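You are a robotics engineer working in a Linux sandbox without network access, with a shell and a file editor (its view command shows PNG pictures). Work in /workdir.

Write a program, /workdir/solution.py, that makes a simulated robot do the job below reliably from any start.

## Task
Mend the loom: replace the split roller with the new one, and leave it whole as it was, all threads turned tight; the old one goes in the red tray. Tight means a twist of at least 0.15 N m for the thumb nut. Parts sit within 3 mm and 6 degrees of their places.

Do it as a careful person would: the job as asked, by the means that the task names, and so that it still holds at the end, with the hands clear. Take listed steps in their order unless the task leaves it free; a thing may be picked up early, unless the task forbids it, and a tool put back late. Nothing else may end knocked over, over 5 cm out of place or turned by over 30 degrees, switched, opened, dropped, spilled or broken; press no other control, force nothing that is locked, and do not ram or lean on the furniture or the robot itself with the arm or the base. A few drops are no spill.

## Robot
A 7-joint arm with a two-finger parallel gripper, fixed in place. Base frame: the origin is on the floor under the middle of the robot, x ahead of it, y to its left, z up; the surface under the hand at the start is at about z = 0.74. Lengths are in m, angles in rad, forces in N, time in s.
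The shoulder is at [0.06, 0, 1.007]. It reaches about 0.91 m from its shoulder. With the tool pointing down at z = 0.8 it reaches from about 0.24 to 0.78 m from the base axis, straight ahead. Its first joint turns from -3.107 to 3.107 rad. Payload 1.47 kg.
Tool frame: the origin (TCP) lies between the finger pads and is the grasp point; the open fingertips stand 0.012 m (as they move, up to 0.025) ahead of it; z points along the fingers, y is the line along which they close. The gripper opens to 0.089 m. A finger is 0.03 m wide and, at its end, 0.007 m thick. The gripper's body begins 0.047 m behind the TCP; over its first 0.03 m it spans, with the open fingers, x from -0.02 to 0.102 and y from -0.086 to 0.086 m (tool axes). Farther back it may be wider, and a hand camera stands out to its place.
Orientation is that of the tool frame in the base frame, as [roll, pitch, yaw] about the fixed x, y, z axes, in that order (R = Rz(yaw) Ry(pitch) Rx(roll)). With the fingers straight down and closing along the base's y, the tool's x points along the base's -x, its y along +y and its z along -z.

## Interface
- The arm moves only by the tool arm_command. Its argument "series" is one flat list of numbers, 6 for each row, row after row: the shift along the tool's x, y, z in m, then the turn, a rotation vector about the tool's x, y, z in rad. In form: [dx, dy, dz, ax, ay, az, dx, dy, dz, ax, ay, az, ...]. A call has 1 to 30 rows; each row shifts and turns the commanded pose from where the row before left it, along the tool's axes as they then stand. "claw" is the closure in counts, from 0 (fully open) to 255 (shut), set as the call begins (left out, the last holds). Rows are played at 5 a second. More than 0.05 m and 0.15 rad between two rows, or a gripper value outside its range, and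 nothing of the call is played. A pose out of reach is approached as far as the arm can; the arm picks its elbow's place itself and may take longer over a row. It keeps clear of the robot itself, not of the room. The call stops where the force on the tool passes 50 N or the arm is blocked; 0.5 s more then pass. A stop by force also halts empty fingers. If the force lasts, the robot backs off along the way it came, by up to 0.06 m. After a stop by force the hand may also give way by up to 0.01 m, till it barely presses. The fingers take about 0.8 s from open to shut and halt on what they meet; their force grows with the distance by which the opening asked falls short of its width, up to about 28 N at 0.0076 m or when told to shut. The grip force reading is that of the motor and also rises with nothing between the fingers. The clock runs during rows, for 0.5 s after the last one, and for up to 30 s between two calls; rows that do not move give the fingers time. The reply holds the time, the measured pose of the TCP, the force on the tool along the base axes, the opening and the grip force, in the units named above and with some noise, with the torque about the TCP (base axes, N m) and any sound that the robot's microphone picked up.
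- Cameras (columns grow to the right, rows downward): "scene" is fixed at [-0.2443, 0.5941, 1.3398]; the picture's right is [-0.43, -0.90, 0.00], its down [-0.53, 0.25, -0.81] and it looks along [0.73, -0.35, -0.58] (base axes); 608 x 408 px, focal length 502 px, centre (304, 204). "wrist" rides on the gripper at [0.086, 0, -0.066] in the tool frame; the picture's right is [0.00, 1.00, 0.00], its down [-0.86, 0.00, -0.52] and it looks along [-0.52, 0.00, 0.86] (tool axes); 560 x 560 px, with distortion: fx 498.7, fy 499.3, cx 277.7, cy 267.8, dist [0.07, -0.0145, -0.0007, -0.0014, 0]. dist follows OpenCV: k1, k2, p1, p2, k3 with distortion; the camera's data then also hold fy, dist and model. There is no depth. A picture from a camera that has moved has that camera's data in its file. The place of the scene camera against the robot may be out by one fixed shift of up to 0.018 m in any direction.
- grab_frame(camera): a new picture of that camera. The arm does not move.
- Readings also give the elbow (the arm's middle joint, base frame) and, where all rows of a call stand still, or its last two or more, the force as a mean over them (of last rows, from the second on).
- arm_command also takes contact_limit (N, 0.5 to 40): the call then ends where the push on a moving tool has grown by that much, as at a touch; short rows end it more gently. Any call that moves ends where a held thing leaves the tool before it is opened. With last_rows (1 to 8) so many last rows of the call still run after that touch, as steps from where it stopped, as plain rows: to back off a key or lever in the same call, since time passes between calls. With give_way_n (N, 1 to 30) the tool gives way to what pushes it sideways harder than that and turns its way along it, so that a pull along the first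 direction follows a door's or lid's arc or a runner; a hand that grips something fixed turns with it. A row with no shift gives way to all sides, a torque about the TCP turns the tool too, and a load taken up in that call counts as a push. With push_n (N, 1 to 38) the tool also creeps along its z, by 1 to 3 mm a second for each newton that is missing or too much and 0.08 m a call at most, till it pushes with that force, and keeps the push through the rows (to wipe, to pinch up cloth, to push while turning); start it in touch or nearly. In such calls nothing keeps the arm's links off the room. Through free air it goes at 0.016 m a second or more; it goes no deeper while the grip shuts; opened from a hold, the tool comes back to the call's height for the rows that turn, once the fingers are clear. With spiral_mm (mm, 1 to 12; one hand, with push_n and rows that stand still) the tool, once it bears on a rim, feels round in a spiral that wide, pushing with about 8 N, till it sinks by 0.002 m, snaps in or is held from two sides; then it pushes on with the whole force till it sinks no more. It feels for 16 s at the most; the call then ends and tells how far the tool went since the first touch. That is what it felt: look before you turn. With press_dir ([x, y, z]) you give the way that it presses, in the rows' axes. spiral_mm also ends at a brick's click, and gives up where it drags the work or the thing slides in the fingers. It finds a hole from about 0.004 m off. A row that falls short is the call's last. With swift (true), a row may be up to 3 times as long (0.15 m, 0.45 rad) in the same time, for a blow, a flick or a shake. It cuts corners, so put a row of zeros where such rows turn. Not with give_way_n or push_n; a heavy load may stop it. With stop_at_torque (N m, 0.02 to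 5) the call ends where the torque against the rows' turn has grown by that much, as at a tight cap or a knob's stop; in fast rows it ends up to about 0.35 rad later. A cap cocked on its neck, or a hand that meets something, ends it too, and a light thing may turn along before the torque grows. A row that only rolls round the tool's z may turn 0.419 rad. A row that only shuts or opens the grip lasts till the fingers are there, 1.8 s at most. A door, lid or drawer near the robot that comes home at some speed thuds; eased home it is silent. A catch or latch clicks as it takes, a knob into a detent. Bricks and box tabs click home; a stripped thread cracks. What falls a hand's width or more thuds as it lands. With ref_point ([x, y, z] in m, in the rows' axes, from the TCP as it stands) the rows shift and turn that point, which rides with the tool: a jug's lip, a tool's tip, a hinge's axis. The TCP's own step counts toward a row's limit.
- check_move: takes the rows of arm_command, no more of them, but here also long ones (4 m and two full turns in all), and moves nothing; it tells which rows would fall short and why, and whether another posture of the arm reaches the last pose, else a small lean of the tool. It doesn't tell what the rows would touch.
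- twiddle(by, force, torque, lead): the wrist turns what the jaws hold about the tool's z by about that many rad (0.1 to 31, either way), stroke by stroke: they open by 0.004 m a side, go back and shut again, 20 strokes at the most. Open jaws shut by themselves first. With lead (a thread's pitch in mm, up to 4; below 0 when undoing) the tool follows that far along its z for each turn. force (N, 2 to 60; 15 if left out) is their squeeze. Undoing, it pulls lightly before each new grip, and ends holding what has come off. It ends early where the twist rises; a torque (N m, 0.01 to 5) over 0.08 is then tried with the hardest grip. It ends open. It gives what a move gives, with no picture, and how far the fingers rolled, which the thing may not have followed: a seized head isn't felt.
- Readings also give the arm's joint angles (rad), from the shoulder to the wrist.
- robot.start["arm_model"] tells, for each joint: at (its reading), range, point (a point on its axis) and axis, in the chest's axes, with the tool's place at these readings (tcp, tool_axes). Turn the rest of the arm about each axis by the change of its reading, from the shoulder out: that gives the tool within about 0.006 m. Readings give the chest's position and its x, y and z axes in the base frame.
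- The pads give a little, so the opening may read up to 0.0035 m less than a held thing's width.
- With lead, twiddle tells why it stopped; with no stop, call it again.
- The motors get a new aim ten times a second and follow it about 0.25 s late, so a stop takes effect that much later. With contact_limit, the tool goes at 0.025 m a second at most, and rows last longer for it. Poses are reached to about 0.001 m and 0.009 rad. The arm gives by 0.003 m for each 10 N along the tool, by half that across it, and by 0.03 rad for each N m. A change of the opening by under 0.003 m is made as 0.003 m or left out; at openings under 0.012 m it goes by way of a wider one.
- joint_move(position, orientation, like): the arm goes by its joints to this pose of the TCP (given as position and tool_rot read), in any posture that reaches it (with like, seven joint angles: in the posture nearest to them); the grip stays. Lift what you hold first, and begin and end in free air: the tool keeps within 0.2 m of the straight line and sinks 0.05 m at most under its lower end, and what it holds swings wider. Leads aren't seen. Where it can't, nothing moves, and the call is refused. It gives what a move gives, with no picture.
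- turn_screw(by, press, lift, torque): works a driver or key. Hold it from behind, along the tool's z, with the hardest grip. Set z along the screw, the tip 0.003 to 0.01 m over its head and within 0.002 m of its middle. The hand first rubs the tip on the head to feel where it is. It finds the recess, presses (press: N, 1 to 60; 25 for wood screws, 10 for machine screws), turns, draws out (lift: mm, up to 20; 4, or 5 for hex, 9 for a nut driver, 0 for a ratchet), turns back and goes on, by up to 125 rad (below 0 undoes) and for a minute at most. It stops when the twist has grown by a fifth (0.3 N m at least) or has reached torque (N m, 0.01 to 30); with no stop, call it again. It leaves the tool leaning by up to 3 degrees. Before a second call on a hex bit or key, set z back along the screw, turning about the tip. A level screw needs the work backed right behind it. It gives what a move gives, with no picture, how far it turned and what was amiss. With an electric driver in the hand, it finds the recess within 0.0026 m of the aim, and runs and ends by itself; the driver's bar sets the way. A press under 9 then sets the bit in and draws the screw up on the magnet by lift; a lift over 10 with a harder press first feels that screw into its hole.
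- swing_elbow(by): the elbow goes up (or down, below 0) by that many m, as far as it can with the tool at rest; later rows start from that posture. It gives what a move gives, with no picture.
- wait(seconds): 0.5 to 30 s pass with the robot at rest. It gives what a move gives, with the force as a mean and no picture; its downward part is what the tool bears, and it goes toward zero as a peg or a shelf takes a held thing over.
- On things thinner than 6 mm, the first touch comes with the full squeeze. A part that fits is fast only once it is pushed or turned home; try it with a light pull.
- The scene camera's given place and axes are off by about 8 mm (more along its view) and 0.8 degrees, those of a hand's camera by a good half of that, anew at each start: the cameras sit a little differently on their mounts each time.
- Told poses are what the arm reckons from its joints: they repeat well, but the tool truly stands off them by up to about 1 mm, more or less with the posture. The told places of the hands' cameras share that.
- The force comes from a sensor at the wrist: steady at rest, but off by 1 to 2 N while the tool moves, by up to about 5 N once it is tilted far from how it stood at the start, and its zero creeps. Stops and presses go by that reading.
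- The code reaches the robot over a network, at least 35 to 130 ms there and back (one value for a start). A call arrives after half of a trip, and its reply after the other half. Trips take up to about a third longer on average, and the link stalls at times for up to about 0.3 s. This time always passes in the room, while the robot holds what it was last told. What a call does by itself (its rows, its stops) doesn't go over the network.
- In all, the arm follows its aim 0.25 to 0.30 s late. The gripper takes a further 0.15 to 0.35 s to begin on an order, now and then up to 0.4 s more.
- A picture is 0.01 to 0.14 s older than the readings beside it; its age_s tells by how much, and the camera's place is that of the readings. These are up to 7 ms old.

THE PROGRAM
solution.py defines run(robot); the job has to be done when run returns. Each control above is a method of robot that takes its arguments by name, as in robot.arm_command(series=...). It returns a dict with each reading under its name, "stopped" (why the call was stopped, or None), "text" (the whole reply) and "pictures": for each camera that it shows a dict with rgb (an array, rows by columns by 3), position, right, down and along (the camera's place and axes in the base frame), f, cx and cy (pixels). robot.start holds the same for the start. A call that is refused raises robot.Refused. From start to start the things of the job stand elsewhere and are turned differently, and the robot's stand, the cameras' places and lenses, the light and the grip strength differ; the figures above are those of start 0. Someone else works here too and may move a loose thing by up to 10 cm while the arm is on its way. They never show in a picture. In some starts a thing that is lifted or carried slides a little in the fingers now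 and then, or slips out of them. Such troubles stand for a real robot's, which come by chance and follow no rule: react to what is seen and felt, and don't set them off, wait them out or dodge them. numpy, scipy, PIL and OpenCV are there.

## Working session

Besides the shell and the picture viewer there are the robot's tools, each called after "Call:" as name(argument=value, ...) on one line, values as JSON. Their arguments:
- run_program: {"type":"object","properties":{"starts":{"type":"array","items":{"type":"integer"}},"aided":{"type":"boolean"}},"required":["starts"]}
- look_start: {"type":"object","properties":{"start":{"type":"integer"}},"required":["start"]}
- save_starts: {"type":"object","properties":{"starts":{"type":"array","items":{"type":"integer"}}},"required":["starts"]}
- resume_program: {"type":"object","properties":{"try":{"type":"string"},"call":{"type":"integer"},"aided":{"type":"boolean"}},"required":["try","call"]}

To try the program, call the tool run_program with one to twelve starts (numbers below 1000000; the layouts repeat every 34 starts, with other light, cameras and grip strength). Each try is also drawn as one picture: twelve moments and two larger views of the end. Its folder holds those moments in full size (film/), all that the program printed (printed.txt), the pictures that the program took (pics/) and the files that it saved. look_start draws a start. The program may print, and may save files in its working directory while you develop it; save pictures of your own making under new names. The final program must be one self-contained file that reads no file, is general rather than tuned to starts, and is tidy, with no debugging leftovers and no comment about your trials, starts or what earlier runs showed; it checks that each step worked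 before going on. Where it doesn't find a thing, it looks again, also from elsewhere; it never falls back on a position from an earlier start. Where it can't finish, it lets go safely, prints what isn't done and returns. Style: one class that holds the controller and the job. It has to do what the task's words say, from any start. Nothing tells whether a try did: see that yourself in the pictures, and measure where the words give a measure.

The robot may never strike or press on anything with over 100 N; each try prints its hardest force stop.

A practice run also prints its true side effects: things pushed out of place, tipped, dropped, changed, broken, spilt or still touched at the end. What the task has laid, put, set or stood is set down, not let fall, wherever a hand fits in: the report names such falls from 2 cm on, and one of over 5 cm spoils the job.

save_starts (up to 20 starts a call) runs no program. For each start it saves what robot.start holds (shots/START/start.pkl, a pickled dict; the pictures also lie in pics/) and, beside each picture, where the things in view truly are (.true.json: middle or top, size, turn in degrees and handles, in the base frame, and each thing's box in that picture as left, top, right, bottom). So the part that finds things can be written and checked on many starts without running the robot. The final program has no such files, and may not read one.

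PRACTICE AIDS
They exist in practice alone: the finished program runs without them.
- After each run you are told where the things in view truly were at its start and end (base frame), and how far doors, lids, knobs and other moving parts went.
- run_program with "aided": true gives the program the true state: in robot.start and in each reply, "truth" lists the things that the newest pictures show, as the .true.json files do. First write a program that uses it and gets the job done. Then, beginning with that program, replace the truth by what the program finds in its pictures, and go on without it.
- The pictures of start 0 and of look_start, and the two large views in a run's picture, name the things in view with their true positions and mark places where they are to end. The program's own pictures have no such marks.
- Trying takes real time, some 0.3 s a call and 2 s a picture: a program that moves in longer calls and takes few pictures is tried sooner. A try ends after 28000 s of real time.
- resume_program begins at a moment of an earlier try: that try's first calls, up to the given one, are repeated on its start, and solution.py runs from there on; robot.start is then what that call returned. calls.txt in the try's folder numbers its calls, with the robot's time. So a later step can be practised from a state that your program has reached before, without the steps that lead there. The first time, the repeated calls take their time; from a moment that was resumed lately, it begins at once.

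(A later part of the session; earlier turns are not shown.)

```bash
cd /workdir && sed -n 1040,1568p src/main.py
```

```text
            last = first + change * np.sign(180 - yaw)
            ends = ((head_height(tilt), first * DEGREE), (head_height(target * DEGREE), last * DEGREE))
            depth = min((level - 1.5 * MM + shift * np.sin(pitch) - 15 * MM * abs(np.sin(pitch))) / np.cos(pitch)
                        for level, pitch in ends)
            if depth > 0 and -28 <= last <= 66:
                axes = downward(yaw * DEGREE) @ turn(first * DEGREE * Y)
                pose = head @ frame(axes @ [shift, 0, depth - finger_reach(handling.width)], axes)
                cost = max(abs(first), abs(last)) / 15 + (shift / (7 * MM)) ** 2 + max(0, 2 - depth / (3 * MM))
                grips.append(Grip(cost + (play < 16), pose, handling.width + play * MM))
        return grips

    def plan(self, part, goals, grips):
        """The grip that best suits both the part's place and one of the goals, with the pose to take it in, or None."""
        best = np.inf, None
        for grip in sorted(grips, key=lambda grip: grip.cost):
            here, pose = self.easiest(part, grip, [(grip.cost, part.pose)], best[0])
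            if pose is not None:
                cost, goal = self.easiest(part, grip, [(here + cost, goal) for cost, goal in goals], best[0])
                if goal is not None:
                    best = cost, (grip, pose)
        return best[1]

    def parking(self, part):
        """Free places on the board's near edge, or the loom's base for an upright long part; near is cheap."""
        points, rest = filling(SHAPES[part.kind], (5, 5, 2)), HANDLING[part.kind].rest
        spots = [(self.board.pose @ frame((x, -0.1, rest), turn(np.pi / 2 * Z)), self.board)
                 for x in np.arange(-0.26, 0.27, 0.02)]
        if part.kind != "nut" and not self.rest_of(part):
            spots.append((lifted(self.loom.pose, LOOM_BASE + rest), self.loom))
        rooms = [self.room(apply(pose, points), self.others(part, self.board, ground)) for pose, ground in spots]
        return [(np.linalg.norm((pose - part.pose)[:2, 3]) / 0.05 + 10 * (room < 25 * MM), pose)
                for (pose, _), room in zip(spots, rooms) if room > 10 * MM]

    def tipped_parking(self, part, tilt):
        """The free places for a part that is to lie at that tilt (degrees); a nut may point any way."""
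        if not tilt:
            return self.parking(part)
        height, step = (head_height, 30) if part.kind == "nut" else (bar_height, 180)
        tipped = frame(height(tilt * DEGREE) * Z, turn(-tilt * DEGREE * X)) @ frame(-HANDLING[part.kind].level * Z)
        turns = [spin(yaw * DEGREE * Z) for yaw in range(0, 360 if tilt < 175 else 1, step)]
        return [(cost, pose @ way @ tipped) for cost, pose in self.parking(part)[::2] for way in turns]

    def righting(self, part):
        """Tilts (degrees) to lay a fallen part at next, the most useful first, each with the grips for it."""
        tilt = tilt_of(part.pose) / DEGREE
        if part.kind == "nut" and tilt > 20:
            targets = [stage for stage in NUT_STAGES if 15 < tilt - stage < 85] + [tilt]
            return [(target, self.tipping_grips(part, target)) for target in targets]
        slanted = [self.grip_of("bar", pitch, 1.5) for pitch in (45, 38)]
        if part.kind == "bar" and tilt > 105:
            return [(target, [grip._replace(pose=OVERTURN @ grip.pose) for grip in grips])
                    for target, grips in ((90, slanted), (180, self.grips("bar")))]
        return [(0, slanted if part.kind == "bar" and abs(part.pose[2, 1]) > 0.85 else self.grips(part.kind))]

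    def plan_rescue(self, part):
        """Free places for a fallen part, and the plan to take it there, or None."""
        for tilt, grips in self.righting(part):
            places = self.tipped_parking(part, tilt)
            chosen = self.plan(part, places, grips)
            if chosen:
                break
        return places, chosen

    def in_tray(self):
        return [(abs(x) / 10, self.tray.pose @ frame(np.array([x, 0, 18]) * MM)) for x in (0, -12, 12)]

    # ---------------------------------------------------------------- handling

    def approach(self, part, grip, goal):
        """Hovers with open fingers over the goal and, unless the part is hidden, checks that it is there."""
        self.travel(self.pulled_in(goal @ HOVER), claw=self.claw(grip.opening))
        self.grip = grip
        view, points = self.snap(), apply(part.pose, filling(SHAPES[part.kind], (3, 3, 2)))
        in_sight, unhidden = (self.visible(view, points, parts).sum() for parts in ([], self.others(part, self.board)))
        if part.seat is not None or unhidden > 0.6 * in_sight:
            self.check(view, part)

    def reach_in(self, part, goal):
        self.move(goal @ CLEAR)
        self.feel(goal, 3 * MM)
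        if np.linalg.norm(self.tool()[:3, 3] - goal[:3, 3]) > 3.5 * MM:
            part.lost = part.seat is None
            raise Trouble(f"the fingers met something on their way to the {part.name}")

    def close_on(self, part):
        self.play([STILL], claw=255)
        least, most = (-11, 7) if part.kind != "roller" and tilt_of(part.pose) > 0.15 else (-3, 2)
        if not least * MM < self.reading["grip_width"] - HANDLING[part.kind].width < most * MM:
            part.lost = part.seat is None
            raise Trouble(f"the fingers did not close on the {part.name}")

    def hold(self, part):
        """Notes that the part now rides in the fingers, which have centred it between them."""
        seen = row_of(self.grip.pose @ inverse(self.tool()) @ part.pose)
        self.in_hand = inverse(self.grip.pose) @ pose_of(seen * [0, 1, 1, 1, 0, 0])
        self.held, part.seat = part, None
        if part.kind == "nut" and tilt_of(part.pose) < 0.1:
            self.measure_grip(self.snap())

    def take(self, part, chosen):
        """Grips a part as planned and lifts it clear; till the fingers are on it, the grip counts as failed."""
        if not chosen:
            part.lost = part.seat is None
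            raise Trouble(f"there is no way to grip the {part.name}")
        grip, planned = chosen
        twin = inverse(part.pose) @ planned
        self.failed.append(planned @ grip.pose)
        self.approach(part, grip, planned @ grip.pose)
        pose = part.pose @ twin
        self.reach_in(part, pose @ grip.pose)
        self.close_on(part)
        self.failed.pop()
        entry = HANDLING[part.kind].entry * (part.seat is not None)
        part.pose = pose
        self.hold(part)
        if self.feel(lifted(self.aim, entry + 8 * MM), 4 * MM, limit=5):
            raise Trouble(f"the {part.name} does not come up")
        self.draw_out()

    def draw_out(self):
        """Shifts the hand sideways, if need be, till nothing hangs over it or its load."""
        def merit(shift):
            way = [shift / 2] + [shift + height * MM * Z for height in range(0, 50, 12)]
            room = self.room(np.vstack([points + step for step in way]), self.others(self.held), 3 * MM)
            return min(room, self.spare_reach(frame(shift) @ self.aim)) - np.linalg.norm(shift) / 20

        points = apply(self.aim, self.hand_and_load())
        shifts = [size * MM * turn(yaw * DEGREE * Z)[0] for size in (10, 20, 35) for yaw in range(0, 360, 30)]
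        if merit(np.zeros(3)) < MM:
            self.feel(frame(max([np.zeros(3)] + shifts, key=merit)) @ self.aim, 4 * MM)

    def roll_aside(self, roller):
        """Rolls a roller that lies too close to something toward free ground, under the tips of the shut fingers."""
        across, points = unit(np.cross(roller.pose[:3, 1], Z)), apply(roller.pose, filling(SHAPES["roller"], (3, 9, 3)))
        way = max(across, -across, key=lambda way: self.room(points + 11 * MM * way, self.others(roller, self.board)))
        top = roller.pose[:3, 3] + (HANDLING["roller"].rest + finger_reach(0)) * Z + 4 * MM * way
        tool = frame(top, downward(heading(across * np.sign(across @ (top - self.shoulder)))))
        self.travel(self.raised(tool), claw=255)
        if self.feel(lifted(tool, -5 * MM), 1.2 * MM) and self.tool()[2, 3] < top[2] + 5 * MM:
            self.play(self.rows_through([frame(22 * MM * way) @ self.aim], 2 * MM), push_n=3)
        self.aim = self.tool()
        self.move(lifted(self.aim, 15 * MM), stride=5 * MM)

    def pick(self, part, goals, grips=None):
        """Takes up a part with a grip that suits the goals; if there is none, it is first moved to a handier place."""
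        grips = grips or self.grips(part.kind)
        chosen = self.plan(part, goals, grips)
        if not chosen:
            handier = self.plan(part, self.parking(part), self.grips(part.kind))
            if not handier and part.kind == "roller" and part.seat is None:
                self.roll_aside(part)
            self.take(part, handier)
            self.set_down(self.parking(part))
            chosen = self.plan(part, goals, grips)
        self.take(part, chosen)

    def measure_grip(self, view):
        """Measures in a picture how the held part sits in the fingers; returns how far off the reckoning was."""
        part, before, fits = self.held, self.in_hand, []
        long = part.kind != "nut"
        slack = [0.5 * MM, 5 * MM, 5 * MM * long, 0.2 * long, 0, 0.005 * long]
        for slide in np.arange(-48, 49, 12) * MM if long else [0]:
            part.pose = view.tool @ before @ frame(slide * Y)
            fits.append((self.fit([view], [part], slack, shift=40) + 0.08 * (slide == 0), part.pose))
        part.pose = max(fits, key=by_score)[1]
        self.in_hand = inverse(view.tool) @ part.pose
        return np.linalg.norm((self.in_hand - before)[:3, 3])

    def check_grip(self, view):
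        """Raises Trouble if the held part has slid too far to be put in; a nut hardly shows which way it slid."""
        part = self.held
        slid = self.measure_grip(view) > (1.3 if part.kind == "nut" else 12) * MM
        if slid or self.reading["grip_width"] < HANDLING[part.kind].width - 3 * MM:
            raise Trouble(f"the {part.name} has slid in the fingers")

    def easiest_goal(self, goals):
        goal = self.easiest(self.held, self.grip._replace(pose=inverse(self.in_hand)), goals)[1]
        if goal is None:
            raise Trouble(f"the {self.held.name} cannot be put in place as it is held")
        return goal

    def carry(self, goal, height, low=False):
        """Carries the held part to that height over the goal and takes a picture."""
        self.travel(lifted(goal, height) @ inverse(self.in_hand), low)
        return self.snap()

    def let_go(self):
        opening, self.held, self.grip = self.grip.opening, None, None
        self.play([STILL], claw=self.claw(opening))
        above = self.pulled_in(self.aim @ HOVER)
        self.move(self.aim @ CLEAR, above, above)

    def set_down(self, goals):
        """Lowers the held part at one of the goals till it rests, and lets go."""
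        part, goal = self.held, self.easiest_goal(goals)
        view = self.carry(goal, 30 * MM, low=part.kind == "roller")
        if part.kind != "nut":
            self.measure_grip(view)
        above = goal @ inverse(self.in_hand)
        rests = self.feel(lifted(above, 6 * MM), 3 * MM) or self.feel(lifted(above, -12 * MM), 1.2 * MM)
        if not rests or self.tool()[2, 3] > above[2, 3] + 15 * MM:
            raise Trouble(f"the {part.name} did not come to rest where it should")
        self.let_go()
        part.pose = goal
        may_topple = part.kind == "nut" and tilt_of(goal) > 0.7
        part.lost = may_topple or not self.confirm([self.snap()], part, self.slack(part), shift=22)

    def insert(self, goal):
        """Lowers the held part into its place in the loom, and checks by its depth that it has gone in."""
        part, entry = self.held, HANDLING[self.held.kind].entry
        seat = inverse(self.loom.pose) @ goal
        for probe in PROBES:
            if not probe.any():
                view = self.carry(self.loom.pose @ seat, entry + 12 * MM)
                self.check_grip(view)
                self.track_loom(view)
            goal = self.loom.pose @ seat @ frame(probe) @ inverse(self.in_hand)
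            self.move(lifted(goal, entry + 5 * MM), lifted(goal, entry + 5 * MM))
            touched = self.feel(lifted(goal, -6 * MM), 0.7 * MM if part.kind == "nut" else 1.3 * MM)
            if touched and self.tool()[2, 3] < goal[2, 3] + min(entry / 2, 8 * MM):
                return
            self.move(lifted(goal, entry + 5 * MM), stride=10 * MM)
        raise Trouble(f"the {part.name} does not go into its place")

    # ---------------------------------------------------------------- turning nuts

    def nut_pose(self, place, roll):
        """The pose of an upright nut in which the gripping hand's camera stands at roll from straight outward."""
        return frame(place, turn((self.outward(place) + roll - np.pi / 2) * Z))

    def stroke_for(self, nut):
        """The hand's pitch (degrees) and the sweep (rad) with which the nut can be turned on its stud."""
        place = apply(self.loom.pose, nut.home[:3, 3] + 25 * MM * Z)
        for pitch, sweep in STROKES:
            tools = [self.nut_pose(place, side * sweep * DEGREE / 2) @ self.nut_grip(pitch, 0).pose for side in SIDES]
            if min(self.spare_reach(tool) for tool in tools) > 10 * MM:
                return pitch, sweep * DEGREE
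        raise Trouble("a thumb nut is out of reach")

    def nut_grip(self, pitch, rise):
        """A grip for turning a nut that stands so high over its seat; it keeps the fingertips well above the spring."""
        depth = min(2 + rise / MM + 9 * np.sin(pitch * DEGREE), HANDLING["nut"].depths[0])
        return self.grip_of("nut", pitch, depth, offset=6 * bool(pitch), play=12)

    def rise(self, nut):
        return nut.seat[2, 3] - nut.home[2, 3]

    def roll(self, nut):
        return self.coordinates(self.tool(), self.reading["joint angles"][6])[6] - self.outward(nut.pose[:3, 3])

    def screw_rows(self, angle, rise, pace=0.41):
        """Rows that turn the hand about the axis of the nut that it grips, anticlockwise from above."""
        leans = abs(self.grip.pose[2, 2]) < 0.9999
        count = int(abs(angle) / (min(pace, 0.14) if leans else pace)) + 1
        screw = frame(rise / count * Z, turn(angle / count * Z))
        return [row_of(inverse(self.grip.pose) @ screw @ self.grip.pose)] * count

    def twist(self, nut, angle, pace=0.41, **options):
        """Turns the gripped nut along its thread; returns how far it got."""
        before = self.roll(nut)
        self.play(self.screw_rows(angle, LEAD * angle / FULL_TURN, pace), **options)
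        turned = self.roll(nut) - before
        if nut.seat is not None:
            nut.seat = lifted(nut.seat, LEAD * turned / FULL_TURN)
            nut.seat[2, 3] = np.clip(nut.seat[2, 3], nut.home[2, 3], nut.home[2, 3] + THREAD_TURNS * LEAD)
            nut.pose = self.loom.pose @ nut.seat
        return turned

    def grip_nut(self, nut, pitch, roll):
        """Comes to a nut on its stud and grips it, with the hand at that roll."""
        grip = self.nut_grip(pitch, self.rise(nut))
        self.approach(nut, grip, self.nut_pose(nut.pose[:3, 3], roll) @ grip.pose)
        self.stud = nut.pose[:2, 3]
        self.reach_in(nut, self.nut_pose(nut.pose[:3, 3], roll) @ grip.pose)
        self.idle_torque = self.reading["ft_torque"][2]
        self.close_on(nut)

    def regrip(self, nut, pitch, roll):
        """Lets go of the nut, turns the hand above it to that roll and grips it again.

        The hand keeps to one axis unless the nut is clearly off it: following each picture would walk the loom along.
        """
        self.play([STILL], claw=self.claw(self.grip.opening))
        up = np.r_[12 * MM * self.grip.pose[2, :3], 0, 0, 0]
        self.play([up] + self.screw_rows(roll - self.roll(nut), 0) + [STILL])
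        self.track_loom(self.snap())
        if np.linalg.norm(nut.pose[:2, 3] - self.stud) > 3.5 * MM:
            self.stud = nut.pose[:2, 3]
        self.grip = self.nut_grip(pitch, self.rise(nut))
        self.move(self.nut_pose(np.r_[self.stud, nut.pose[2, 3]], roll) @ self.grip.pose, stride=6 * MM)
        self.idle_torque = self.reading["ft_torque"][2]
        self.close_on(nut)

    def held_by_thread(self):
        """Pulls lightly on the gripped nut; if it does not come, the hand goes back down."""
        before = self.aim
        if self.feel(lifted(before, 5 * MM), 0.6 * MM):
            self.play(self.rows_through([before]))
            return True
        return False

    def lift_off(self, nut):
        """Takes up the gripped nut if it is at its thread's end and yields to a light pull; tells whether it did."""
        if self.rise(nut) < (THREAD_TURNS - 0.1) * LEAD or self.held_by_thread():
            return False
        self.held, self.in_hand, nut.seat = nut, inverse(self.grip.pose), None
        self.move(lifted(self.aim, 8 * MM))
        return True

    def unscrew(self, nut):
        """Turns a nut till it comes off its stud, and holds it. One that merely lies there lifts, but does not turn."""
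        pitch, sweep = self.stroke_for(nut)
        self.grip_nut(nut, pitch, -sweep / 2)
        for _ in range(int((THREAD_TURNS + 4) * FULL_TURN / sweep)):
            if self.lift_off(nut):
                return
            if self.twist(nut, sweep) < sweep / 2:
                raise Trouble("the thumb nut does not turn")
            if self.lift_off(nut):
                return
            self.regrip(nut, pitch, -sweep / 2)
        raise Trouble("the thumb nut does not come off")

    def start_thread(self, nut, sweep):
        """Sets the held nut on its stud and turns it till the thread holds it."""
        seat = lifted(nut.home, THREAD_TURNS * LEAD)
        for _ in range(3):
            self.insert(self.nut_pose(apply(self.loom.pose, seat[:3, 3]), sweep / 2))
            turned = self.twist(nut, -sweep, stop_at_torque=0.15)
            if self.held_by_thread():
                self.held, nut.seat = None, lifted(seat, LEAD * turned / FULL_TURN)
                nut.pose = self.loom.pose @ nut.seat
                self.stud = nut.pose[:2, 3]
                return
            self.move(lifted(self.aim, 8 * MM))
        raise Trouble("the thumb nut's thread does not take")

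    def nip(self, nut):
        """Turns on in small steps for as long as the nut resists; returns the twist that it has taken."""
        twists = []
        while len(twists) < 3 or (twists[-1] > 0.06 and len(twists) < 10):
            self.twist(nut, -0.045)
            twists.append(self.reading["ft_torque"][2] - self.idle_torque)
            if twists[-1] > TIGHT + 0.03 or (len(twists) > 1 and min(twists[-2:]) > TIGHT):
                return twists[-1]
        return np.median(twists[-4:])

    def tighten(self, nut, pitch, sweep):
        """Runs the gripped nut down, briskly while it is far from its seat, and nips it up."""
        for _ in range(80):
            left = self.roll(nut) + sweep / 2
            if left < 0.15:
                self.regrip(nut, pitch, sweep / 2)
                left = sweep
            to_seat = self.rise(nut) / LEAD * FULL_TURN - 1.5
            if to_seat > 0.5:
                self.twist(nut, -min(left, to_seat), stop_at_torque=0.12)
            else:
                self.twist(nut, -left, pace=0.1, stop_at_torque=0.12)
            twist = self.nip(nut) if self.reading["stopped"] else 0.0
            if twist > 0.8 * TIGHT:
                print(f"A thumb nut is tight at {twist:.2f} N m.")
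                return
        raise Trouble("the thumb nut does not get tight")

    # ---------------------------------------------------------------- the job

    def lay_aside(self, part):
        """Lays a part that has fallen on something, or tipped over, upright in a free place."""
        bar = self.bars[self.end]
        for _ in range(8):
            if part.lost:
                self.find(part)
            height = part.pose[2, 3] - HANDLING[part.kind].rest
            if tilt_of(part.pose) < 0.02 and min(abs(height - level) for level in self.grounds(part)) < 2 * MM:
                return
            self.unwind()
            places, chosen = self.plan_rescue(part)
            if not chosen and bar.seat is not None and all(self.nuts[self.end, side].seat is None for side in SIDES):
                self.take_off(bar)
            else:
                self.take(part, chosen)
                self.set_down(places)
        raise Trouble(f"the {part.name} does not stay upright")

    def grounds(self, part):
        return [self.felt(), self.felt() - BOARD_THICKNESS] + [self.felt() + LOOM_BASE] * (part.kind == "bar")

    def take_off(self, part):
        """Takes a nut or the bar off the loom and lays it aside."""
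        if part.seat is not None:
            if part.kind == "nut":
                self.unscrew(part)
            else:
                self.pick(part, self.parking(part))
            self.set_down(self.parking(part))
        self.lay_aside(part)

    def scrap(self, roller):
        """Lays a roller in the tray, unless it is there."""
        self.refresh(self.tray)
        if not self.lies_in_tray(roller):
            self.pick(roller, self.in_tray())
            self.set_down(self.in_tray())
            self.refresh(self.tray)
        self.check(self.snap(), roller)
        if not self.lies_in_tray(roller):
            raise Trouble(f"the {roller.name} is not in the tray")
        roller.lost = False

    def lies_in_tray(self, roller):
        ends = apply(inverse(self.tray.pose) @ roller.pose, [-64 * MM * Y, 64 * MM * Y])
        return np.all(abs(ends) < np.array([47, 84, 24]) * MM)

    def put_in(self, part):
        """Puts the roller or the bar in its place in the loom."""
        if part.seat is None and part.kind == "bar":
            self.lay_aside(part)
        if part.seat is None:
            self.pick(part, [(0, self.loom.pose @ part.home)])
            self.insert(self.easiest_goal([(0, self.loom.pose @ part.home)]))
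            self.let_go()
            part.lost, view = True, self.snap()
            part.pose = self.loom.pose @ part.home
            self.track_loom(view)
            if not self.sits(view, part, part.home):
                raise Trouble(f"the {part.name} does not sit right")
            part.seat, part.lost = part.home, False

    def fasten(self, nut):
        """Puts a nut on its stud, unless it is there, and turns it tight."""
        pitch, sweep = self.stroke_for(nut)
        if nut.seat is None:
            self.lay_aside(nut)
            self.put_in(self.bars[self.end])
            on_stud = self.loom.pose @ lifted(nut.home, THREAD_TURNS * LEAD)
            self.pick(nut, [(0, on_stud)], [self.nut_grip(pitch, np.inf)])
            self.start_thread(nut, sweep)
            self.regrip(nut, pitch, sweep / 2)
        else:
            self.grip_nut(nut, pitch, min(sweep / 2, 1.0))
        self.tighten(nut, pitch, sweep)
        self.let_go()
        view = self.snap()
        self.track_loom(view)
        if not self.sits(view, nut, nut.home):
            self.take_off(nut)
            raise Trouble("the thumb nut jammed before it was down on the bar")
        nut.seat = nut.home

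    def inspect(self):
        """Looks once more at the tray and the mended end, which leaves the hand high above them."""
        self.scrap(self.old)
        view = self.look(self.bars[self.end].pose[:3, 3], 0.27, tilt=0.2)
        self.track_loom(view)
        wrong = [part.name for part in (self.new, self.bars[self.end], *(self.nuts[self.end, side] for side in SIDES))
                 if not self.sits(view, part, part.home)]
        if wrong:
            raise Trouble("not seen in place: " + ", ".join(wrong))

    def stand_clear(self):
        """Sets down what the hand holds, in a free place or else right here, opens it and lifts it clear."""
        self.aim = self.tool()
        if self.held:
            with suppress(Trouble):
                self.move(lifted(self.aim, 10 * MM))
                self.unwind()
                self.set_down(self.tipped_parking(self.held, self.rest_of(self.held)))
        if self.held:
            self.held.lost = True
            self.feel(lifted(self.aim, self.felt() - self.aim[2, 3]), 3 * MM)
            self.let_go()
        elif self.grip and self.aim[2, 3] < self.felt() + LOOM_HEIGHT + 30 * MM:
            self.let_go()
        self.grip = None
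        self.play(self.rows_through([self.raised(self.aim)]))
        self.unwind()
        self.move(self.raised(self.aim))

    def persist(self, action, *parts):
        """Does a step; after trouble it stands clear, finds what is lost and tries again."""
        trouble = None
        for _ in range(ATTEMPTS):
            try:
                if trouble:
                    self.stand_clear()
                if action != self.survey:
                    self.unwind()
                    for part in self.parts:
                        if part.lost:
                            self.relocate(part)
                return action(*parts)
            except (Trouble, self.robot.Refused) as latest:
                trouble = latest
                print(f"Trying again: {trouble}.")
        raise trouble

    def mend(self):
        left = ["find the loom and its parts", "mend the loom"]
        try:
            self.persist(self.survey)
            bar = self.bars[self.end]
            order = SIDES if self.loom.pose[:3, 1] @ self.loom.pose[:3, 3] > 0 else SIDES[::-1]
            near, far, other_near, other_far = (self.nuts[end, side] for end in (self.end, -self.end) for side in order)
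            steps = [("take off the near thumb nut", self.take_off, near),
                     ("take off the far thumb nut", self.take_off, far),
                     ("take off the spring bar", self.take_off, bar),
                     ("lay the split roller in the tray", self.scrap, self.old),
                     ("put in the new roller", self.put_in, self.new),
                     ("put back the spring bar", self.put_in, bar),
                     ("screw on the far thumb nut", self.fasten, far),
                     ("screw on the near thumb nut", self.fasten, near),
                     ("tighten the near thumb nut at the other end", self.fasten, other_near),
                     ("tighten the far thumb nut at the other end", self.fasten, other_far),
                     ("check the result", self.inspect)]
            for number, (_, action, *parts) in enumerate(steps):
                left = [title for title, *_ in steps[number:]]
                self.persist(action, *parts)
            print("The loom is mended.")
        except (Trouble, self.robot.Refused) as trouble:
            print(f"Stopped: {trouble}. Not done: {'; '.join(left)}.")
            try:
                self.stand_clear()
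            except (Trouble, self.robot.Refused) as trouble:
                print(f"The hand is not clear: {trouble}.")


def run(robot):
    LoomMender(robot).mend()
```

Call:
run_program(starts=[233,234,235,236,237,238,239,240,241,242,243,244])

```text
start 233: the program ran to its end; ended at 944 s after 494 calls; force stops 0; side effects: none; picture: runs/068_start233/film.png
truly, at the start (base frame, m): roller middle [0.505, 0.463, 0.793], turned 45.0 degrees; spring bar middle [0.524, 0.445, 0.823], turned -45.0 degrees; roller middle [0.345, 0.577, 0.766], turned 61.0 degrees; spring bar middle [0.657, 0.312, 0.823], turned -45.0 degrees; thumb nut middle [0.485, 0.406, 0.834], turned -45.0 degrees; thumb nut middle [0.563, 0.484, 0.834], turned -45.0 degrees; thumb nut middle [0.618, 0.273, 0.834], turned -45.0 degrees; thumb nut middle [0.696, 0.351, 0.834], turned -45.0 degrees; split roller middle [0.675, 0.294, 0.793], turned 45.0 degrees; scrap tray top [0.785, 0.177, 0.756], turned -45.0 degrees
truly, at the end (base frame, m): roller middle [0.503, 0.464, 0.793], turned 45.0 degrees; spring bar middle [0.522, 0.445, 0.823], turned -45.0 degrees; roller middle [0.672, 0.292, 0.793], turned 45.0 degrees; spring bar middle [0.653, 0.311, 0.823], turned -45.0 degrees; thumb nut middle [0.483, 0.406, 0.834], turned -65.0 degrees; thumb nut middle [0.561, 0.483, 0.834], turned -65.0 degrees; thumb nut middle [0.615, 0.273, 0.834], turned -65.0 degrees; thumb nut middle [0.693, 0.35, 0.834], turned 51.0 degrees; split roller middle [0.783, 0.177, 0.77], turned 45.0 degrees; scrap tray top [0.785, 0.177, 0.756], turned -45.0 degrees; loom frame middle [0.588, 0.378, 0.793], turned -45.0 degrees; green project board middle [0.58, 0.34, 0.748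], turned -45.0 degrees; red tray middle [0.785, 0.177, 0.763], turned -45.0 degrees; leaflet middle [0.837, 0.509, 0.873], turned -41.0 degrees
A thumb nut is tight at 0.30 N m.
A thumb nut is tight at 0.28 N m.
A thumb nut is tight at 0.28 N m.
A thumb nut is tight at 0.27 N m.
The loom is mended.

start 234: the program ran to its end; ended at 870 s after 454 calls; force stops 0; side effects: none; picture: runs/068_start234/film.png
truly, at the start (base frame, m): roller middle [0.364, 0.605, 0.793], turned 45.0 degrees; spring bar middle [0.383, 0.586, 0.823], turned -45.0 degrees; roller middle [0.288, 0.548, 0.766], turned -45.0 degrees; spring bar middle [0.515, 0.453, 0.823], turned -45.0 degrees; thumb nut middle [0.344, 0.547, 0.834], turned -45.0 degrees; thumb nut middle [0.421, 0.625, 0.834], turned -45.0 degrees; thumb nut middle [0.477, 0.414, 0.834], turned -45.0 degrees; thumb nut middle [0.554, 0.492, 0.834], turned -45.0 degrees; split roller middle [0.534, 0.435, 0.793], turned 45.0 degrees; scrap tray top [0.643, 0.318, 0.756], turned -45.0 degrees; red tray middle [0.643, 0.318, 0.763], turned -45.0 degrees; green project board middle [0.438, 0.481, 0.748], turned -45.0 degrees
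truly, at the end (base frame, m): roller middle [0.365, 0.607, 0.793], turned 45.0 degrees; spring bar middle [0.384, 0.588, 0.823], turned -45.0 degrees; roller middle [0.538, 0.439, 0.793], turned -135.0 degrees; spring bar middle [0.518, 0.457, 0.823], turned -45.0 degrees; thumb nut middle [0.346, 0.549, 0.834], turned -67.0 degrees; thumb nut middle [0.423, 0.627, 0.834], turned -67.0 degrees; thumb nut middle [0.48, 0.417, 0.834], turned 155.0 degrees; thumb nut middle [0.557, 0.495, 0.834], turned 164.0 degrees; split roller middle [0.643, 0.32, 0.77], turned 45.0 degrees; scrap tray top [0.644, 0.318, 0.756], turned -45.0 degrees; loom frame middle [0.451, 0.522, 0.793], turned -45.0 degrees; green project board middle [0.438, 0.481, 0.748], turned -45.0 degrees; red tray middle [0.644, 0.318, 0.763], turned -45.0 degrees; leaflet middle [0.664, 0.712, 0.873], turned -48.0 degrees
Trying again: the thumb nut slipped out of the fingers.
A thumb nut is tight at 0.31 N m.
A thumb nut is tight at 0.28 N m.
A thumb nut is tight at 0.32 N m.
A thumb nut is tight at 0.29 N m.
The loom is mended.

start 235: the program ran to its end; ended at 736 s after 410 calls; force stops 0; side effects: none; picture: runs/068_start235/film.png
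truly, at the start (base frame, m): roller middle [0.435, 0.463, 0.793], turned 45.0 degrees; spring bar middle [0.453, 0.445, 0.823], turned -45.0 degrees; roller middle [0.415, 0.554, 0.766], turned -124.0 degrees; spring bar middle [0.586, 0.312, 0.823], turned -45.0 degrees; thumb nut middle [0.414, 0.406, 0.834], turned -45.0 degrees; thumb nut middle [0.492, 0.484, 0.834], turned -45.0 degrees; thumb nut middle [0.547, 0.273, 0.834], turned -45.0 degrees; thumb nut middle [0.625, 0.351, 0.834], turned -45.0 degrees; split roller middle [0.605, 0.293, 0.793], turned 45.0 degrees; scrap tray top [0.714, 0.177, 0.756], turned -45.0 degrees
truly, at the end (base frame, m): roller middle [0.432, 0.465, 0.793], turned 45.0 degrees; spring bar middle [0.45, 0.447, 0.823], turned -45.0 degrees; roller middle [0.601, 0.296, 0.793], turned -135.0 degrees; spring bar middle [0.582, 0.315, 0.823], turned -45.0 degrees; thumb nut middle [0.411, 0.409, 0.834], turned -68.0 degrees; thumb nut middle [0.489, 0.486, 0.834], turned -68.0 degrees; thumb nut middle [0.544, 0.275, 0.834], turned -79.0 degrees; thumb nut middle [0.622, 0.353, 0.834], turned -75.0 degrees; split roller middle [0.713, 0.179, 0.77], turned 45.0 degrees; loom frame middle [0.516, 0.381, 0.793], turned -45.0 degrees; green project board middle [0.509, 0.34, 0.748], turned -45.0 degrees; red tray middle [0.714, 0.177, 0.763], turned -45.0 degrees; leaflet middle [0.714, 0.574, 0.873], turned -45.0 degrees
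A thumb nut is tight at 0.27 N m.
A thumb nut is tight at 0.29 N m.
A thumb nut is tight at 0.30 N m.
A thumb nut is tight at 0.29 N m.
The loom is mended.

start 236: the program ran to its end; ended at 731 s after 404 calls; force stops 0; side effects: none; picture: runs/068_start236/film.png
truly, at the start (base frame, m): roller middle [0.364, 0.393, 0.793], turned 45.0 degrees; spring bar middle [0.383, 0.374, 0.823], turned -45.0 degrees; roller middle [0.228, 0.358, 0.766], turned 114.0 degrees; spring bar middle [0.515, 0.241, 0.823], turned -45.0 degrees; thumb nut middle [0.344, 0.335, 0.834], turned -45.0 degrees; thumb nut middle [0.421, 0.413, 0.834], turned -45.0 degrees; thumb nut middle [0.477, 0.202, 0.834], turned -45.0 degrees; thumb nut middle [0.554, 0.28, 0.834], turned -45.0 degrees; split roller middle [0.534, 0.223, 0.793], turned 45.0 degrees; scrap tray top [0.643, 0.106, 0.756], turned -45.0 degrees
truly, at the end (base frame, m): roller middle [0.363, 0.394, 0.793], turned 45.0 degrees; spring bar middle [0.382, 0.375, 0.823], turned -45.0 degrees; roller middle [0.533, 0.224, 0.793], turned 45.0 degrees; spring bar middle [0.514, 0.243, 0.823], turned -45.0 degrees; thumb nut middle [0.421, 0.414, 0.834], turned -68.0 degrees; thumb nut middle [0.475, 0.203, 0.834], turned -66.0 degrees; thumb nut middle [0.553, 0.281, 0.834], turned -63.0 degrees; split roller middle [0.643, 0.107, 0.77], turned 45.0 degrees; scrap tray top [0.643, 0.106, 0.756], turned -45.0 degrees; loom frame middle [0.448, 0.308, 0.793], turned -45.0 degrees; green project board middle [0.438, 0.269, 0.748], turned -45.0 degrees; leaflet middle [0.644, 0.46, 0.873], turned -47.0 degrees; red tray middle [0.643, 0.106, 0.763], turned -45.0 degrees
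A thumb nut is tight at 0.24 N m.
A thumb nut is tight at 0.27 N m.
A thumb nut is tight at 0.34 N m.
A thumb nut is tight at 0.29 N m.
The loom is mended.

start 237: the program ran to its end; ended at 775 s after 441 calls; force stops 0; side effects: none; picture: runs/068_start237/film.png
truly, at the start (base frame, m): roller middle [0.364, 0.463, 0.793], turned 45.0 degrees; spring bar middle [0.383, 0.445, 0.823], turned -45.0 degrees; roller middle [0.224, 0.578, 0.766], turned -108.0 degrees; spring bar middle [0.515, 0.312, 0.823], turned -45.0 degrees; thumb nut middle [0.344, 0.406, 0.834], turned -45.0 degrees; thumb nut middle [0.421, 0.484, 0.834], turned -45.0 degrees; thumb nut middle [0.477, 0.273, 0.834], turned -45.0 degrees; thumb nut middle [0.554, 0.351, 0.834], turned -45.0 degrees; split roller middle [0.534, 0.293, 0.793], turned 45.0 degrees; scrap tray top [0.643, 0.177, 0.756], turned -45.0 degrees; loom frame middle [0.449, 0.378, 0.793], turned -45.0 degrees; green project board middle [0.438, 0.339, 0.748], turned -45.0 degrees
truly, at the end (base frame, m): roller middle [0.362, 0.466, 0.793], turned 45.0 degrees; spring bar middle [0.38, 0.448, 0.823], turned -45.0 degrees; roller middle [0.533, 0.298, 0.793], turned -135.0 degrees; spring bar middle [0.514, 0.317, 0.823], turned -45.0 degrees; thumb nut middle [0.342, 0.408, 0.834], turned -64.0 degrees; thumb nut middle [0.419, 0.487, 0.834], turned -66.0 degrees; thumb nut middle [0.476, 0.276, 0.834], turned 168.0 degrees; thumb nut middle [0.553, 0.355, 0.834], turned 156.0 degrees; split roller middle [0.643, 0.178, 0.77], turned 45.0 degrees; loom frame middle [0.447, 0.382, 0.793], turned -45.0 degrees; green project board middle [0.438, 0.34, 0.748], turned -45.0 degrees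; red tray middle [0.644, 0.177, 0.763], turned -45.0 degrees; leaflet middle [0.737, 0.511, 0.873], turned -51.0 degrees
A thumb nut is tight at 0.27 N m.
A thumb nut is tight at 0.27 N m.
A thumb nut is tight at 0.27 N m.
A thumb nut is tight at 0.32 N m.
The loom is mended.

start 238: the program ran to its end; ended at 841 s after 464 calls; force stops 0; side effects: none; picture: runs/068_start238/film.png
truly, at the start (base frame, m): roller middle [0.364, 0.463, 0.793], turned 45.0 degrees; spring bar middle [0.383, 0.445, 0.823], turned -45.0 degrees; roller middle [0.212, 0.455, 0.766], turned -89.0 degrees; spring bar middle [0.515, 0.312, 0.823], turned -45.0 degrees; thumb nut middle [0.344, 0.406, 0.834], turned -45.0 degrees; thumb nut middle [0.421, 0.484, 0.834], turned -45.0 degrees; thumb nut middle [0.477, 0.273, 0.834], turned -45.0 degrees; thumb nut middle [0.554, 0.351, 0.834], turned -45.0 degrees; split roller middle [0.534, 0.294, 0.793], turned 45.0 degrees; scrap tray top [0.643, 0.177, 0.756], turned -45.0 degrees; red tray middle [0.643, 0.177, 0.763], turned -45.0 degrees
truly, at the end (base frame, m): roller middle [0.367, 0.458, 0.793], turned 44.0 degrees; spring bar middle [0.385, 0.44, 0.823], turned -46.0 degrees; roller middle [0.534, 0.286, 0.793], turned -136.0 degrees; spring bar middle [0.517, 0.304, 0.823], turned -46.0 degrees; thumb nut middle [0.346, 0.401, 0.834], turned -66.0 degrees; thumb nut middle [0.425, 0.478, 0.834], turned -65.0 degrees; thumb nut middle [0.476, 0.266, 0.834], turned -131.0 degrees; thumb nut middle [0.556, 0.343, 0.834], turned 167.0 degrees; split roller middle [0.644, 0.175, 0.77], turned 45.0 degrees; scrap tray top [0.644, 0.177, 0.756], turned -45.0 degrees; loom frame middle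 [0.451, 0.372, 0.793], turned -46.0 degrees; green project board middle [0.439, 0.339, 0.748], turned -45.0 degrees; leaflet middle [0.695, 0.491, 0.873], turned -39.0 degrees; red tray middle [0.644, 0.177, 0.763], turned -45.0 degrees
Trying again: the spring bar slipped out of the fingers.
A thumb nut is tight at 0.25 N m.
A thumb nut is tight at 0.34 N m.
A thumb nut is tight at 0.28 N m.
A thumb nut is tight at 0.27 N m.
The loom is mended.

start 239: the program ran to its end; ended at 850 s after 475 calls; force stops 0; side effects: none; picture: runs/068_start239/film.png
truly, at the start (base frame, m): roller middle [0.399, 0.499, 0.793], turned 45.0 degrees; spring bar middle [0.418, 0.48, 0.823], turned -45.0 degrees; roller middle [0.25, 0.523, 0.766], turned 86.0 degrees; spring bar middle [0.551, 0.347, 0.823], turned -45.0 degrees; thumb nut middle [0.379, 0.441, 0.834], turned -45.0 degrees; thumb nut middle [0.457, 0.519, 0.834], turned -45.0 degrees; thumb nut middle [0.512, 0.308, 0.834], turned -45.0 degrees; thumb nut middle [0.59, 0.386, 0.834], turned -45.0 degrees; split roller middle [0.569, 0.329, 0.793], turned 45.0 degrees; scrap tray top [0.679, 0.212, 0.756], turned -45.0 degrees; red tray middle [0.679, 0.212, 0.763], turned -45.0 degrees; green project board middle [0.474, 0.375, 0.748], turned -45.0 degrees; loom frame middle [0.484, 0.414, 0.793], turned -45.0 degrees
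truly, at the end (base frame, m): roller middle [0.403, 0.496, 0.793], turned 45.0 degrees; spring bar middle [0.422, 0.478, 0.823], turned -45.0 degrees; roller middle [0.574, 0.327, 0.793], turned 45.0 degrees; spring bar middle [0.557, 0.346, 0.823], turned -45.0 degrees; thumb nut middle [0.383, 0.439, 0.834], turned -68.0 degrees; thumb nut middle [0.461, 0.517, 0.834], turned -66.0 degrees; thumb nut middle [0.517, 0.307, 0.834], turned 123.0 degrees; thumb nut middle [0.594, 0.385, 0.834], turned -76.0 degrees; split roller middle [0.681, 0.212, 0.77], turned 45.0 degrees; scrap tray top [0.679, 0.212, 0.756], turned -45.0 degrees; loom frame middle [0.489, 0.412, 0.793], turned -45.0 degrees; green project board middle [0.474, 0.375, 0.748], turned -45.0 degrees; red tray middle [0.679, 0.212, 0.763], turned -45.0 degrees; leaflet middle [0.688, 0.619, 0.873], turned -58.0 degrees
A thumb nut is tight at 0.35 N m.
Trying again: the thumb nut slipped out of the fingers.
A thumb nut is tight at 0.27 N m.
A thumb nut is tight at 0.30 N m.
A thumb nut is tight at 0.27 N m.
The loom is mended.

start 240: the program ran to its end; ended at 1079 s after 517 calls; force stops 0; side effects: none; picture: runs/068_start240/film.png
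truly, at the start (base frame, m): roller middle [0.4, 0.569, 0.793], turned 45.0 degrees; spring bar middle [0.418, 0.551, 0.823], turned -45.0 degrees; roller middle [0.284, 0.597, 0.766], turned 4.0 degrees; spring bar middle [0.551, 0.418, 0.823], turned -45.0 degrees; thumb nut middle [0.379, 0.512, 0.834], turned -45.0 degrees; thumb nut middle [0.457, 0.59, 0.834], turned -45.0 degrees; thumb nut middle [0.512, 0.379, 0.834], turned -45.0 degrees; thumb nut middle [0.59, 0.457, 0.834], turned -45.0 degrees; split roller middle [0.569, 0.4, 0.793], turned 45.0 degrees; scrap tray top [0.679, 0.283, 0.756], turned -45.0 degrees; loom frame middle [0.484, 0.484, 0.793], turned -45.0 degrees; green project board middle [0.474, 0.445, 0.748], turned -45.0 degrees
truly, at the end (base frame, m): roller middle [0.398, 0.571, 0.793], turned 45.0 degrees; spring bar middle [0.417, 0.552, 0.823], turned -45.0 degrees; roller middle [0.569, 0.402, 0.793], turned -135.0 degrees; spring bar middle [0.551, 0.421, 0.823], turned -44.0 degrees; thumb nut middle [0.378, 0.513, 0.834], turned -66.0 degrees; thumb nut middle [0.456, 0.591, 0.834], turned -68.0 degrees; thumb nut middle [0.512, 0.381, 0.834], turned 160.0 degrees; thumb nut middle [0.589, 0.459, 0.834], turned 147.0 degrees; split roller middle [0.678, 0.285, 0.77], turned 45.0 degrees; scrap tray top [0.679, 0.283, 0.756], turned -45.0 degrees; loom frame middle [0.484, 0.486, 0.793], turned -45.0 degrees; green project board middle [0.474, 0.446, 0.748], turned -45.0 degrees; red tray middle [0.679, 0.283, 0.763], turned -45.0 degrees; leaflet middle [0.738, 0.65, 0.873], turned -54.0 degrees
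Trying again: the thumb nut slipped out of the fingers.
Trying again: the fingers did not close on the thumb nut.
Trying again: the thumb nut slipped out of the fingers.
A thumb nut is tight at 0.26 N m.
Trying again: the thumb nut slipped out of the fingers.
A thumb nut is tight at 0.28 N m.
A thumb nut is tight at 0.27 N m.
A thumb nut is tight at 0.32 N m.
The loom is mended.

start 241: the program ran to its end; ended at 716 s after 415 calls; force stops 0; side effects: none; picture: runs/068_start241/film.png
truly, at the start (base frame, m): roller middle [0.399, 0.428, 0.793], turned 45.0 degrees; spring bar middle [0.418, 0.409, 0.823], turned -45.0 degrees; roller middle [0.258, 0.411, 0.766], turned 155.0 degrees; spring bar middle [0.551, 0.276, 0.823], turned -45.0 degrees; thumb nut middle [0.379, 0.371, 0.834], turned -45.0 degrees; thumb nut middle [0.457, 0.448, 0.834], turned -45.0 degrees; thumb nut middle [0.512, 0.238, 0.834], turned -45.0 degrees; thumb nut middle [0.59, 0.315, 0.834], turned -45.0 degrees; split roller middle [0.569, 0.258, 0.793], turned 45.0 degrees; scrap tray top [0.679, 0.141, 0.756], turned -45.0 degrees; loom frame middle [0.484, 0.343, 0.793], turned -45.0 degrees; green project board middle [0.474, 0.304, 0.748], turned -45.0 degrees
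truly, at the end (base frame, m): spring bar middle [0.418, 0.409, 0.823], turned -45.0 degrees; roller middle [0.569, 0.258, 0.793], turned 45.0 degrees; spring bar middle [0.552, 0.277, 0.823], turned -45.0 degrees; thumb nut middle [0.512, 0.237, 0.834], turned -62.0 degrees; thumb nut middle [0.59, 0.315, 0.834], turned -42.0 degrees; split roller middle [0.679, 0.142, 0.77], turned 45.0 degrees; scrap tray top [0.679, 0.141, 0.756], turned -45.0 degrees; loom frame middle [0.485, 0.343, 0.793], turned -45.0 degrees; green project board middle [0.474, 0.304, 0.748], turned -45.0 degrees; red tray middle [0.679, 0.141, 0.763], turned -45.0 degrees; leaflet middle [0.708, 0.51, 0.873], turned -39.0 degrees
A thumb nut is tight at 0.28 N m.
A thumb nut is tight at 0.30 N m.
A thumb nut is tight at 0.28 N m.
A thumb nut is tight at 0.27 N m.
The loom is mended.

start 242: the program ran to its end; ended at 740 s after 420 calls; force stops 0; side effects: none; picture: runs/068_start242/film.png
truly, at the start (base frame, m): roller middle [0.435, 0.463, 0.793], turned 45.0 degrees; spring bar middle [0.453, 0.445, 0.823], turned -45.0 degrees; roller middle [0.386, 0.552, 0.766], turned 92.0 degrees; spring bar middle [0.586, 0.312, 0.823], turned -45.0 degrees; thumb nut middle [0.414, 0.406, 0.834], turned -45.0 degrees; thumb nut middle [0.492, 0.484, 0.834], turned -45.0 degrees; thumb nut middle [0.547, 0.273, 0.834], turned -45.0 degrees; thumb nut middle [0.625, 0.351, 0.834], turned -45.0 degrees; split roller middle [0.605, 0.293, 0.793], turned 45.0 degrees; scrap tray top [0.714, 0.177, 0.756], turned -45.0 degrees; green project board middle [0.509, 0.339, 0.748], turned -45.0 degrees; loom frame middle [0.52, 0.378, 0.793], turned -45.0 degrees
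truly, at the end (base frame, m): roller middle [0.439, 0.46, 0.793], turned 45.0 degrees; spring bar middle [0.457, 0.442, 0.823], turned -45.0 degrees; roller middle [0.607, 0.29, 0.793], turned 45.0 degrees; spring bar middle [0.59, 0.308, 0.823], turned -45.0 degrees; thumb nut middle [0.418, 0.403, 0.834], turned -66.0 degrees; thumb nut middle [0.496, 0.48, 0.834], turned -67.0 degrees; thumb nut middle [0.55, 0.269, 0.834], turned 3.0 degrees; thumb nut middle [0.628, 0.347, 0.834], turned -41.0 degrees; split roller middle [0.715, 0.176, 0.77], turned 45.0 degrees; scrap tray top [0.714, 0.177, 0.756], turned -45.0 degrees; loom frame middle [0.523, 0.375, 0.793], turned -45.0 degrees; green project board middle [0.509, 0.339, 0.748], turned -45.0 degrees; red tray middle [0.714, 0.177, 0.763], turned -45.0 degrees; leaflet middle [0.836, 0.514, 0.873], turned -30.0 degrees
A thumb nut is tight at 0.27 N m.
A thumb nut is tight at 0.27 N m.
A thumb nut is tight at 0.31 N m.
A thumb nut is tight at 0.30 N m.
The loom is mended.

start 243: the program ran to its end; ended at 824 s after 451 calls; force stops 0; side effects: none; picture: runs/068_start243/film.png
truly, at the start (base frame, m): roller middle [0.364, 0.463, 0.793], turned 45.0 degrees; spring bar middle [0.383, 0.445, 0.823], turned -45.0 degrees; roller middle [0.304, 0.602, 0.766], turned -1.0 degrees; spring bar middle [0.515, 0.312, 0.823], turned -45.0 degrees; thumb nut middle [0.344, 0.406, 0.834], turned -45.0 degrees; thumb nut middle [0.421, 0.484, 0.834], turned -45.0 degrees; thumb nut middle [0.477, 0.273, 0.834], turned -45.0 degrees; thumb nut middle [0.554, 0.351, 0.834], turned -45.0 degrees; split roller middle [0.534, 0.294, 0.793], turned 45.0 degrees; scrap tray top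 [0.643, 0.177, 0.756], turned -45.0 degrees; loom frame middle [0.449, 0.378, 0.793], turned -45.0 degrees; green project board middle [0.438, 0.339, 0.748], turned -45.0 degrees
truly, at the end (base frame, m): roller middle [0.366, 0.461, 0.793], turned 45.0 degrees; spring bar middle [0.385, 0.443, 0.823], turned -45.0 degrees; roller middle [0.536, 0.29, 0.793], turned 45.0 degrees; spring bar middle [0.518, 0.309, 0.823], turned -45.0 degrees; thumb nut middle [0.346, 0.404, 0.834], turned -67.0 degrees; thumb nut middle [0.478, 0.27, 0.834], turned 167.0 degrees; thumb nut middle [0.556, 0.348, 0.834], turned -159.0 degrees; split roller middle [0.645, 0.177, 0.77], turned 45.0 degrees; scrap tray top [0.644, 0.177, 0.756], turned -45.0 degrees; loom frame middle [0.451, 0.376, 0.793], turned -45.0 degrees; green project board middle [0.439, 0.339, 0.748], turned -45.0 degrees; red tray middle [0.644, 0.177, 0.763], turned -45.0 degrees; leaflet middle [0.672, 0.566, 0.873], turned -49.0 degrees
Trying again: the fingers did not close on the thumb nut.
A thumb nut is tight at 0.27 N m.
A thumb nut is tight at 0.31 N m.
A thumb nut is tight at 0.31 N m.
A thumb nut is tight at 0.27 N m.
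The loom is mended.

start 244: the program ran to its end; ended at 986 s after 504 calls; force stops 0; side effects: none; picture: runs/068_start244/film.png
truly, at the start (base frame, m): roller middle [0.435, 0.534, 0.793], turned 45.0 degrees; spring bar middle [0.453, 0.515, 0.823], turned -45.0 degrees; roller middle [0.284, 0.622, 0.766], turned 23.0 degrees; spring bar middle [0.586, 0.383, 0.823], turned -45.0 degrees; thumb nut middle [0.414, 0.477, 0.834], turned -45.0 degrees; thumb nut middle [0.492, 0.554, 0.834], turned -45.0 degrees; thumb nut middle [0.547, 0.344, 0.834], turned -45.0 degrees; thumb nut middle [0.625, 0.421, 0.834], turned -45.0 degrees; split roller middle [0.605, 0.364, 0.793], turned 45.0 degrees; scrap tray top [0.714, 0.247, 0.756], turned -45.0 degrees; loom frame middle [0.52, 0.449, 0.793], turned -45.0 degrees; green project board middle [0.509, 0.41, 0.748], turned -45.0 degrees
truly, at the end (base frame, m): roller middle [0.435, 0.533, 0.793], turned 45.0 degrees; spring bar middle [0.453, 0.515, 0.823], turned -45.0 degrees; roller middle [0.605, 0.364, 0.793], turned 45.0 degrees; spring bar middle [0.587, 0.383, 0.823], turned -45.0 degrees; thumb nut middle [0.414, 0.476, 0.834], turned -69.0 degrees; thumb nut middle [0.492, 0.554, 0.834], turned -69.0 degrees; thumb nut middle [0.547, 0.343, 0.834], turned 170.0 degrees; thumb nut middle [0.625, 0.421, 0.834], turned 62.0 degrees; split roller middle [0.714, 0.248, 0.77], turned 45.0 degrees; loom frame middle [0.52, 0.449, 0.793], turned -45.0 degrees; green project board middle [0.509, 0.41, 0.748], turned -45.0 degrees; red tray middle [0.714, 0.248, 0.763], turned -45.0 degrees; leaflet middle [0.786, 0.615, 0.873], turned -39.0 degrees
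A thumb nut is tight at 0.24 N m.
A thumb nut is tight at 0.25 N m.
A thumb nut is tight at 0.35 N m.
A thumb nut is tight at 0.29 N m.
The loom is mended.
```

```bash
cd /workdir && cat picmap.py; ls runs/068_start241 runs/068_start241/film; tail -5 runs/068_start241/calls.txt | cut -c1-250; cat runs/068_start243/printed.txt
```

```text
from PIL import Image, ImageDraw
import glob,os,sys
def picmap(run):
    g=[int(l.split()[0]) for l in open(f'runs/{run}/calls.txt') if 'grab_frame' in l]
    p=sorted(glob.glob(f'runs/{run}/pics/*_wrist.png'),key=lambda f:int(os.path.basename(f).split('_')[0]))[1:]
    assert len(g)==len(p),(len(g),len(p))
    return dict(zip(g,p))
def sheet(rows,W=320):
    im=Image.new('RGB',(W*max(len(c) for _,c in rows),W*len(rows)))
    for r,(run,calls) in enumerate(rows):
        m=picmap(run)
        for c,k in enumerate(calls):
            p=Image.open(m[k]).resize((W,W)); ImageDraw.Draw(p).text((4,4),f'{run} call {k}',fill='red'); im.paste(p,(c*W,r*W))
    im.save('o.png')
runs/068_start241:
calls.txt
film
film.png
pics
printed.txt
solution.py

runs/068_start241/film:
00_0s.png
01_27s.png
02_79s.png
03_110s.png
04_140s.png
05_176s.png
06_224s.png
07_281s.png
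08_353s.png
09_473s.png
10_588s.png
11_716s.png
411 711.2 s arm_command
412 711.3 s grab_frame
413 713.6 s grab_frame
414 715.9 s arm_command
415 716.0 s grab_frame
Trying again: the fingers did not close on the thumb nut.
A thumb nut is tight at 0.27 N m.
A thumb nut is tight at 0.31 N m.
A thumb nut is tight at 0.31 N m.
A thumb nut is tight at 0.27 N m.
The loom is mended.
```

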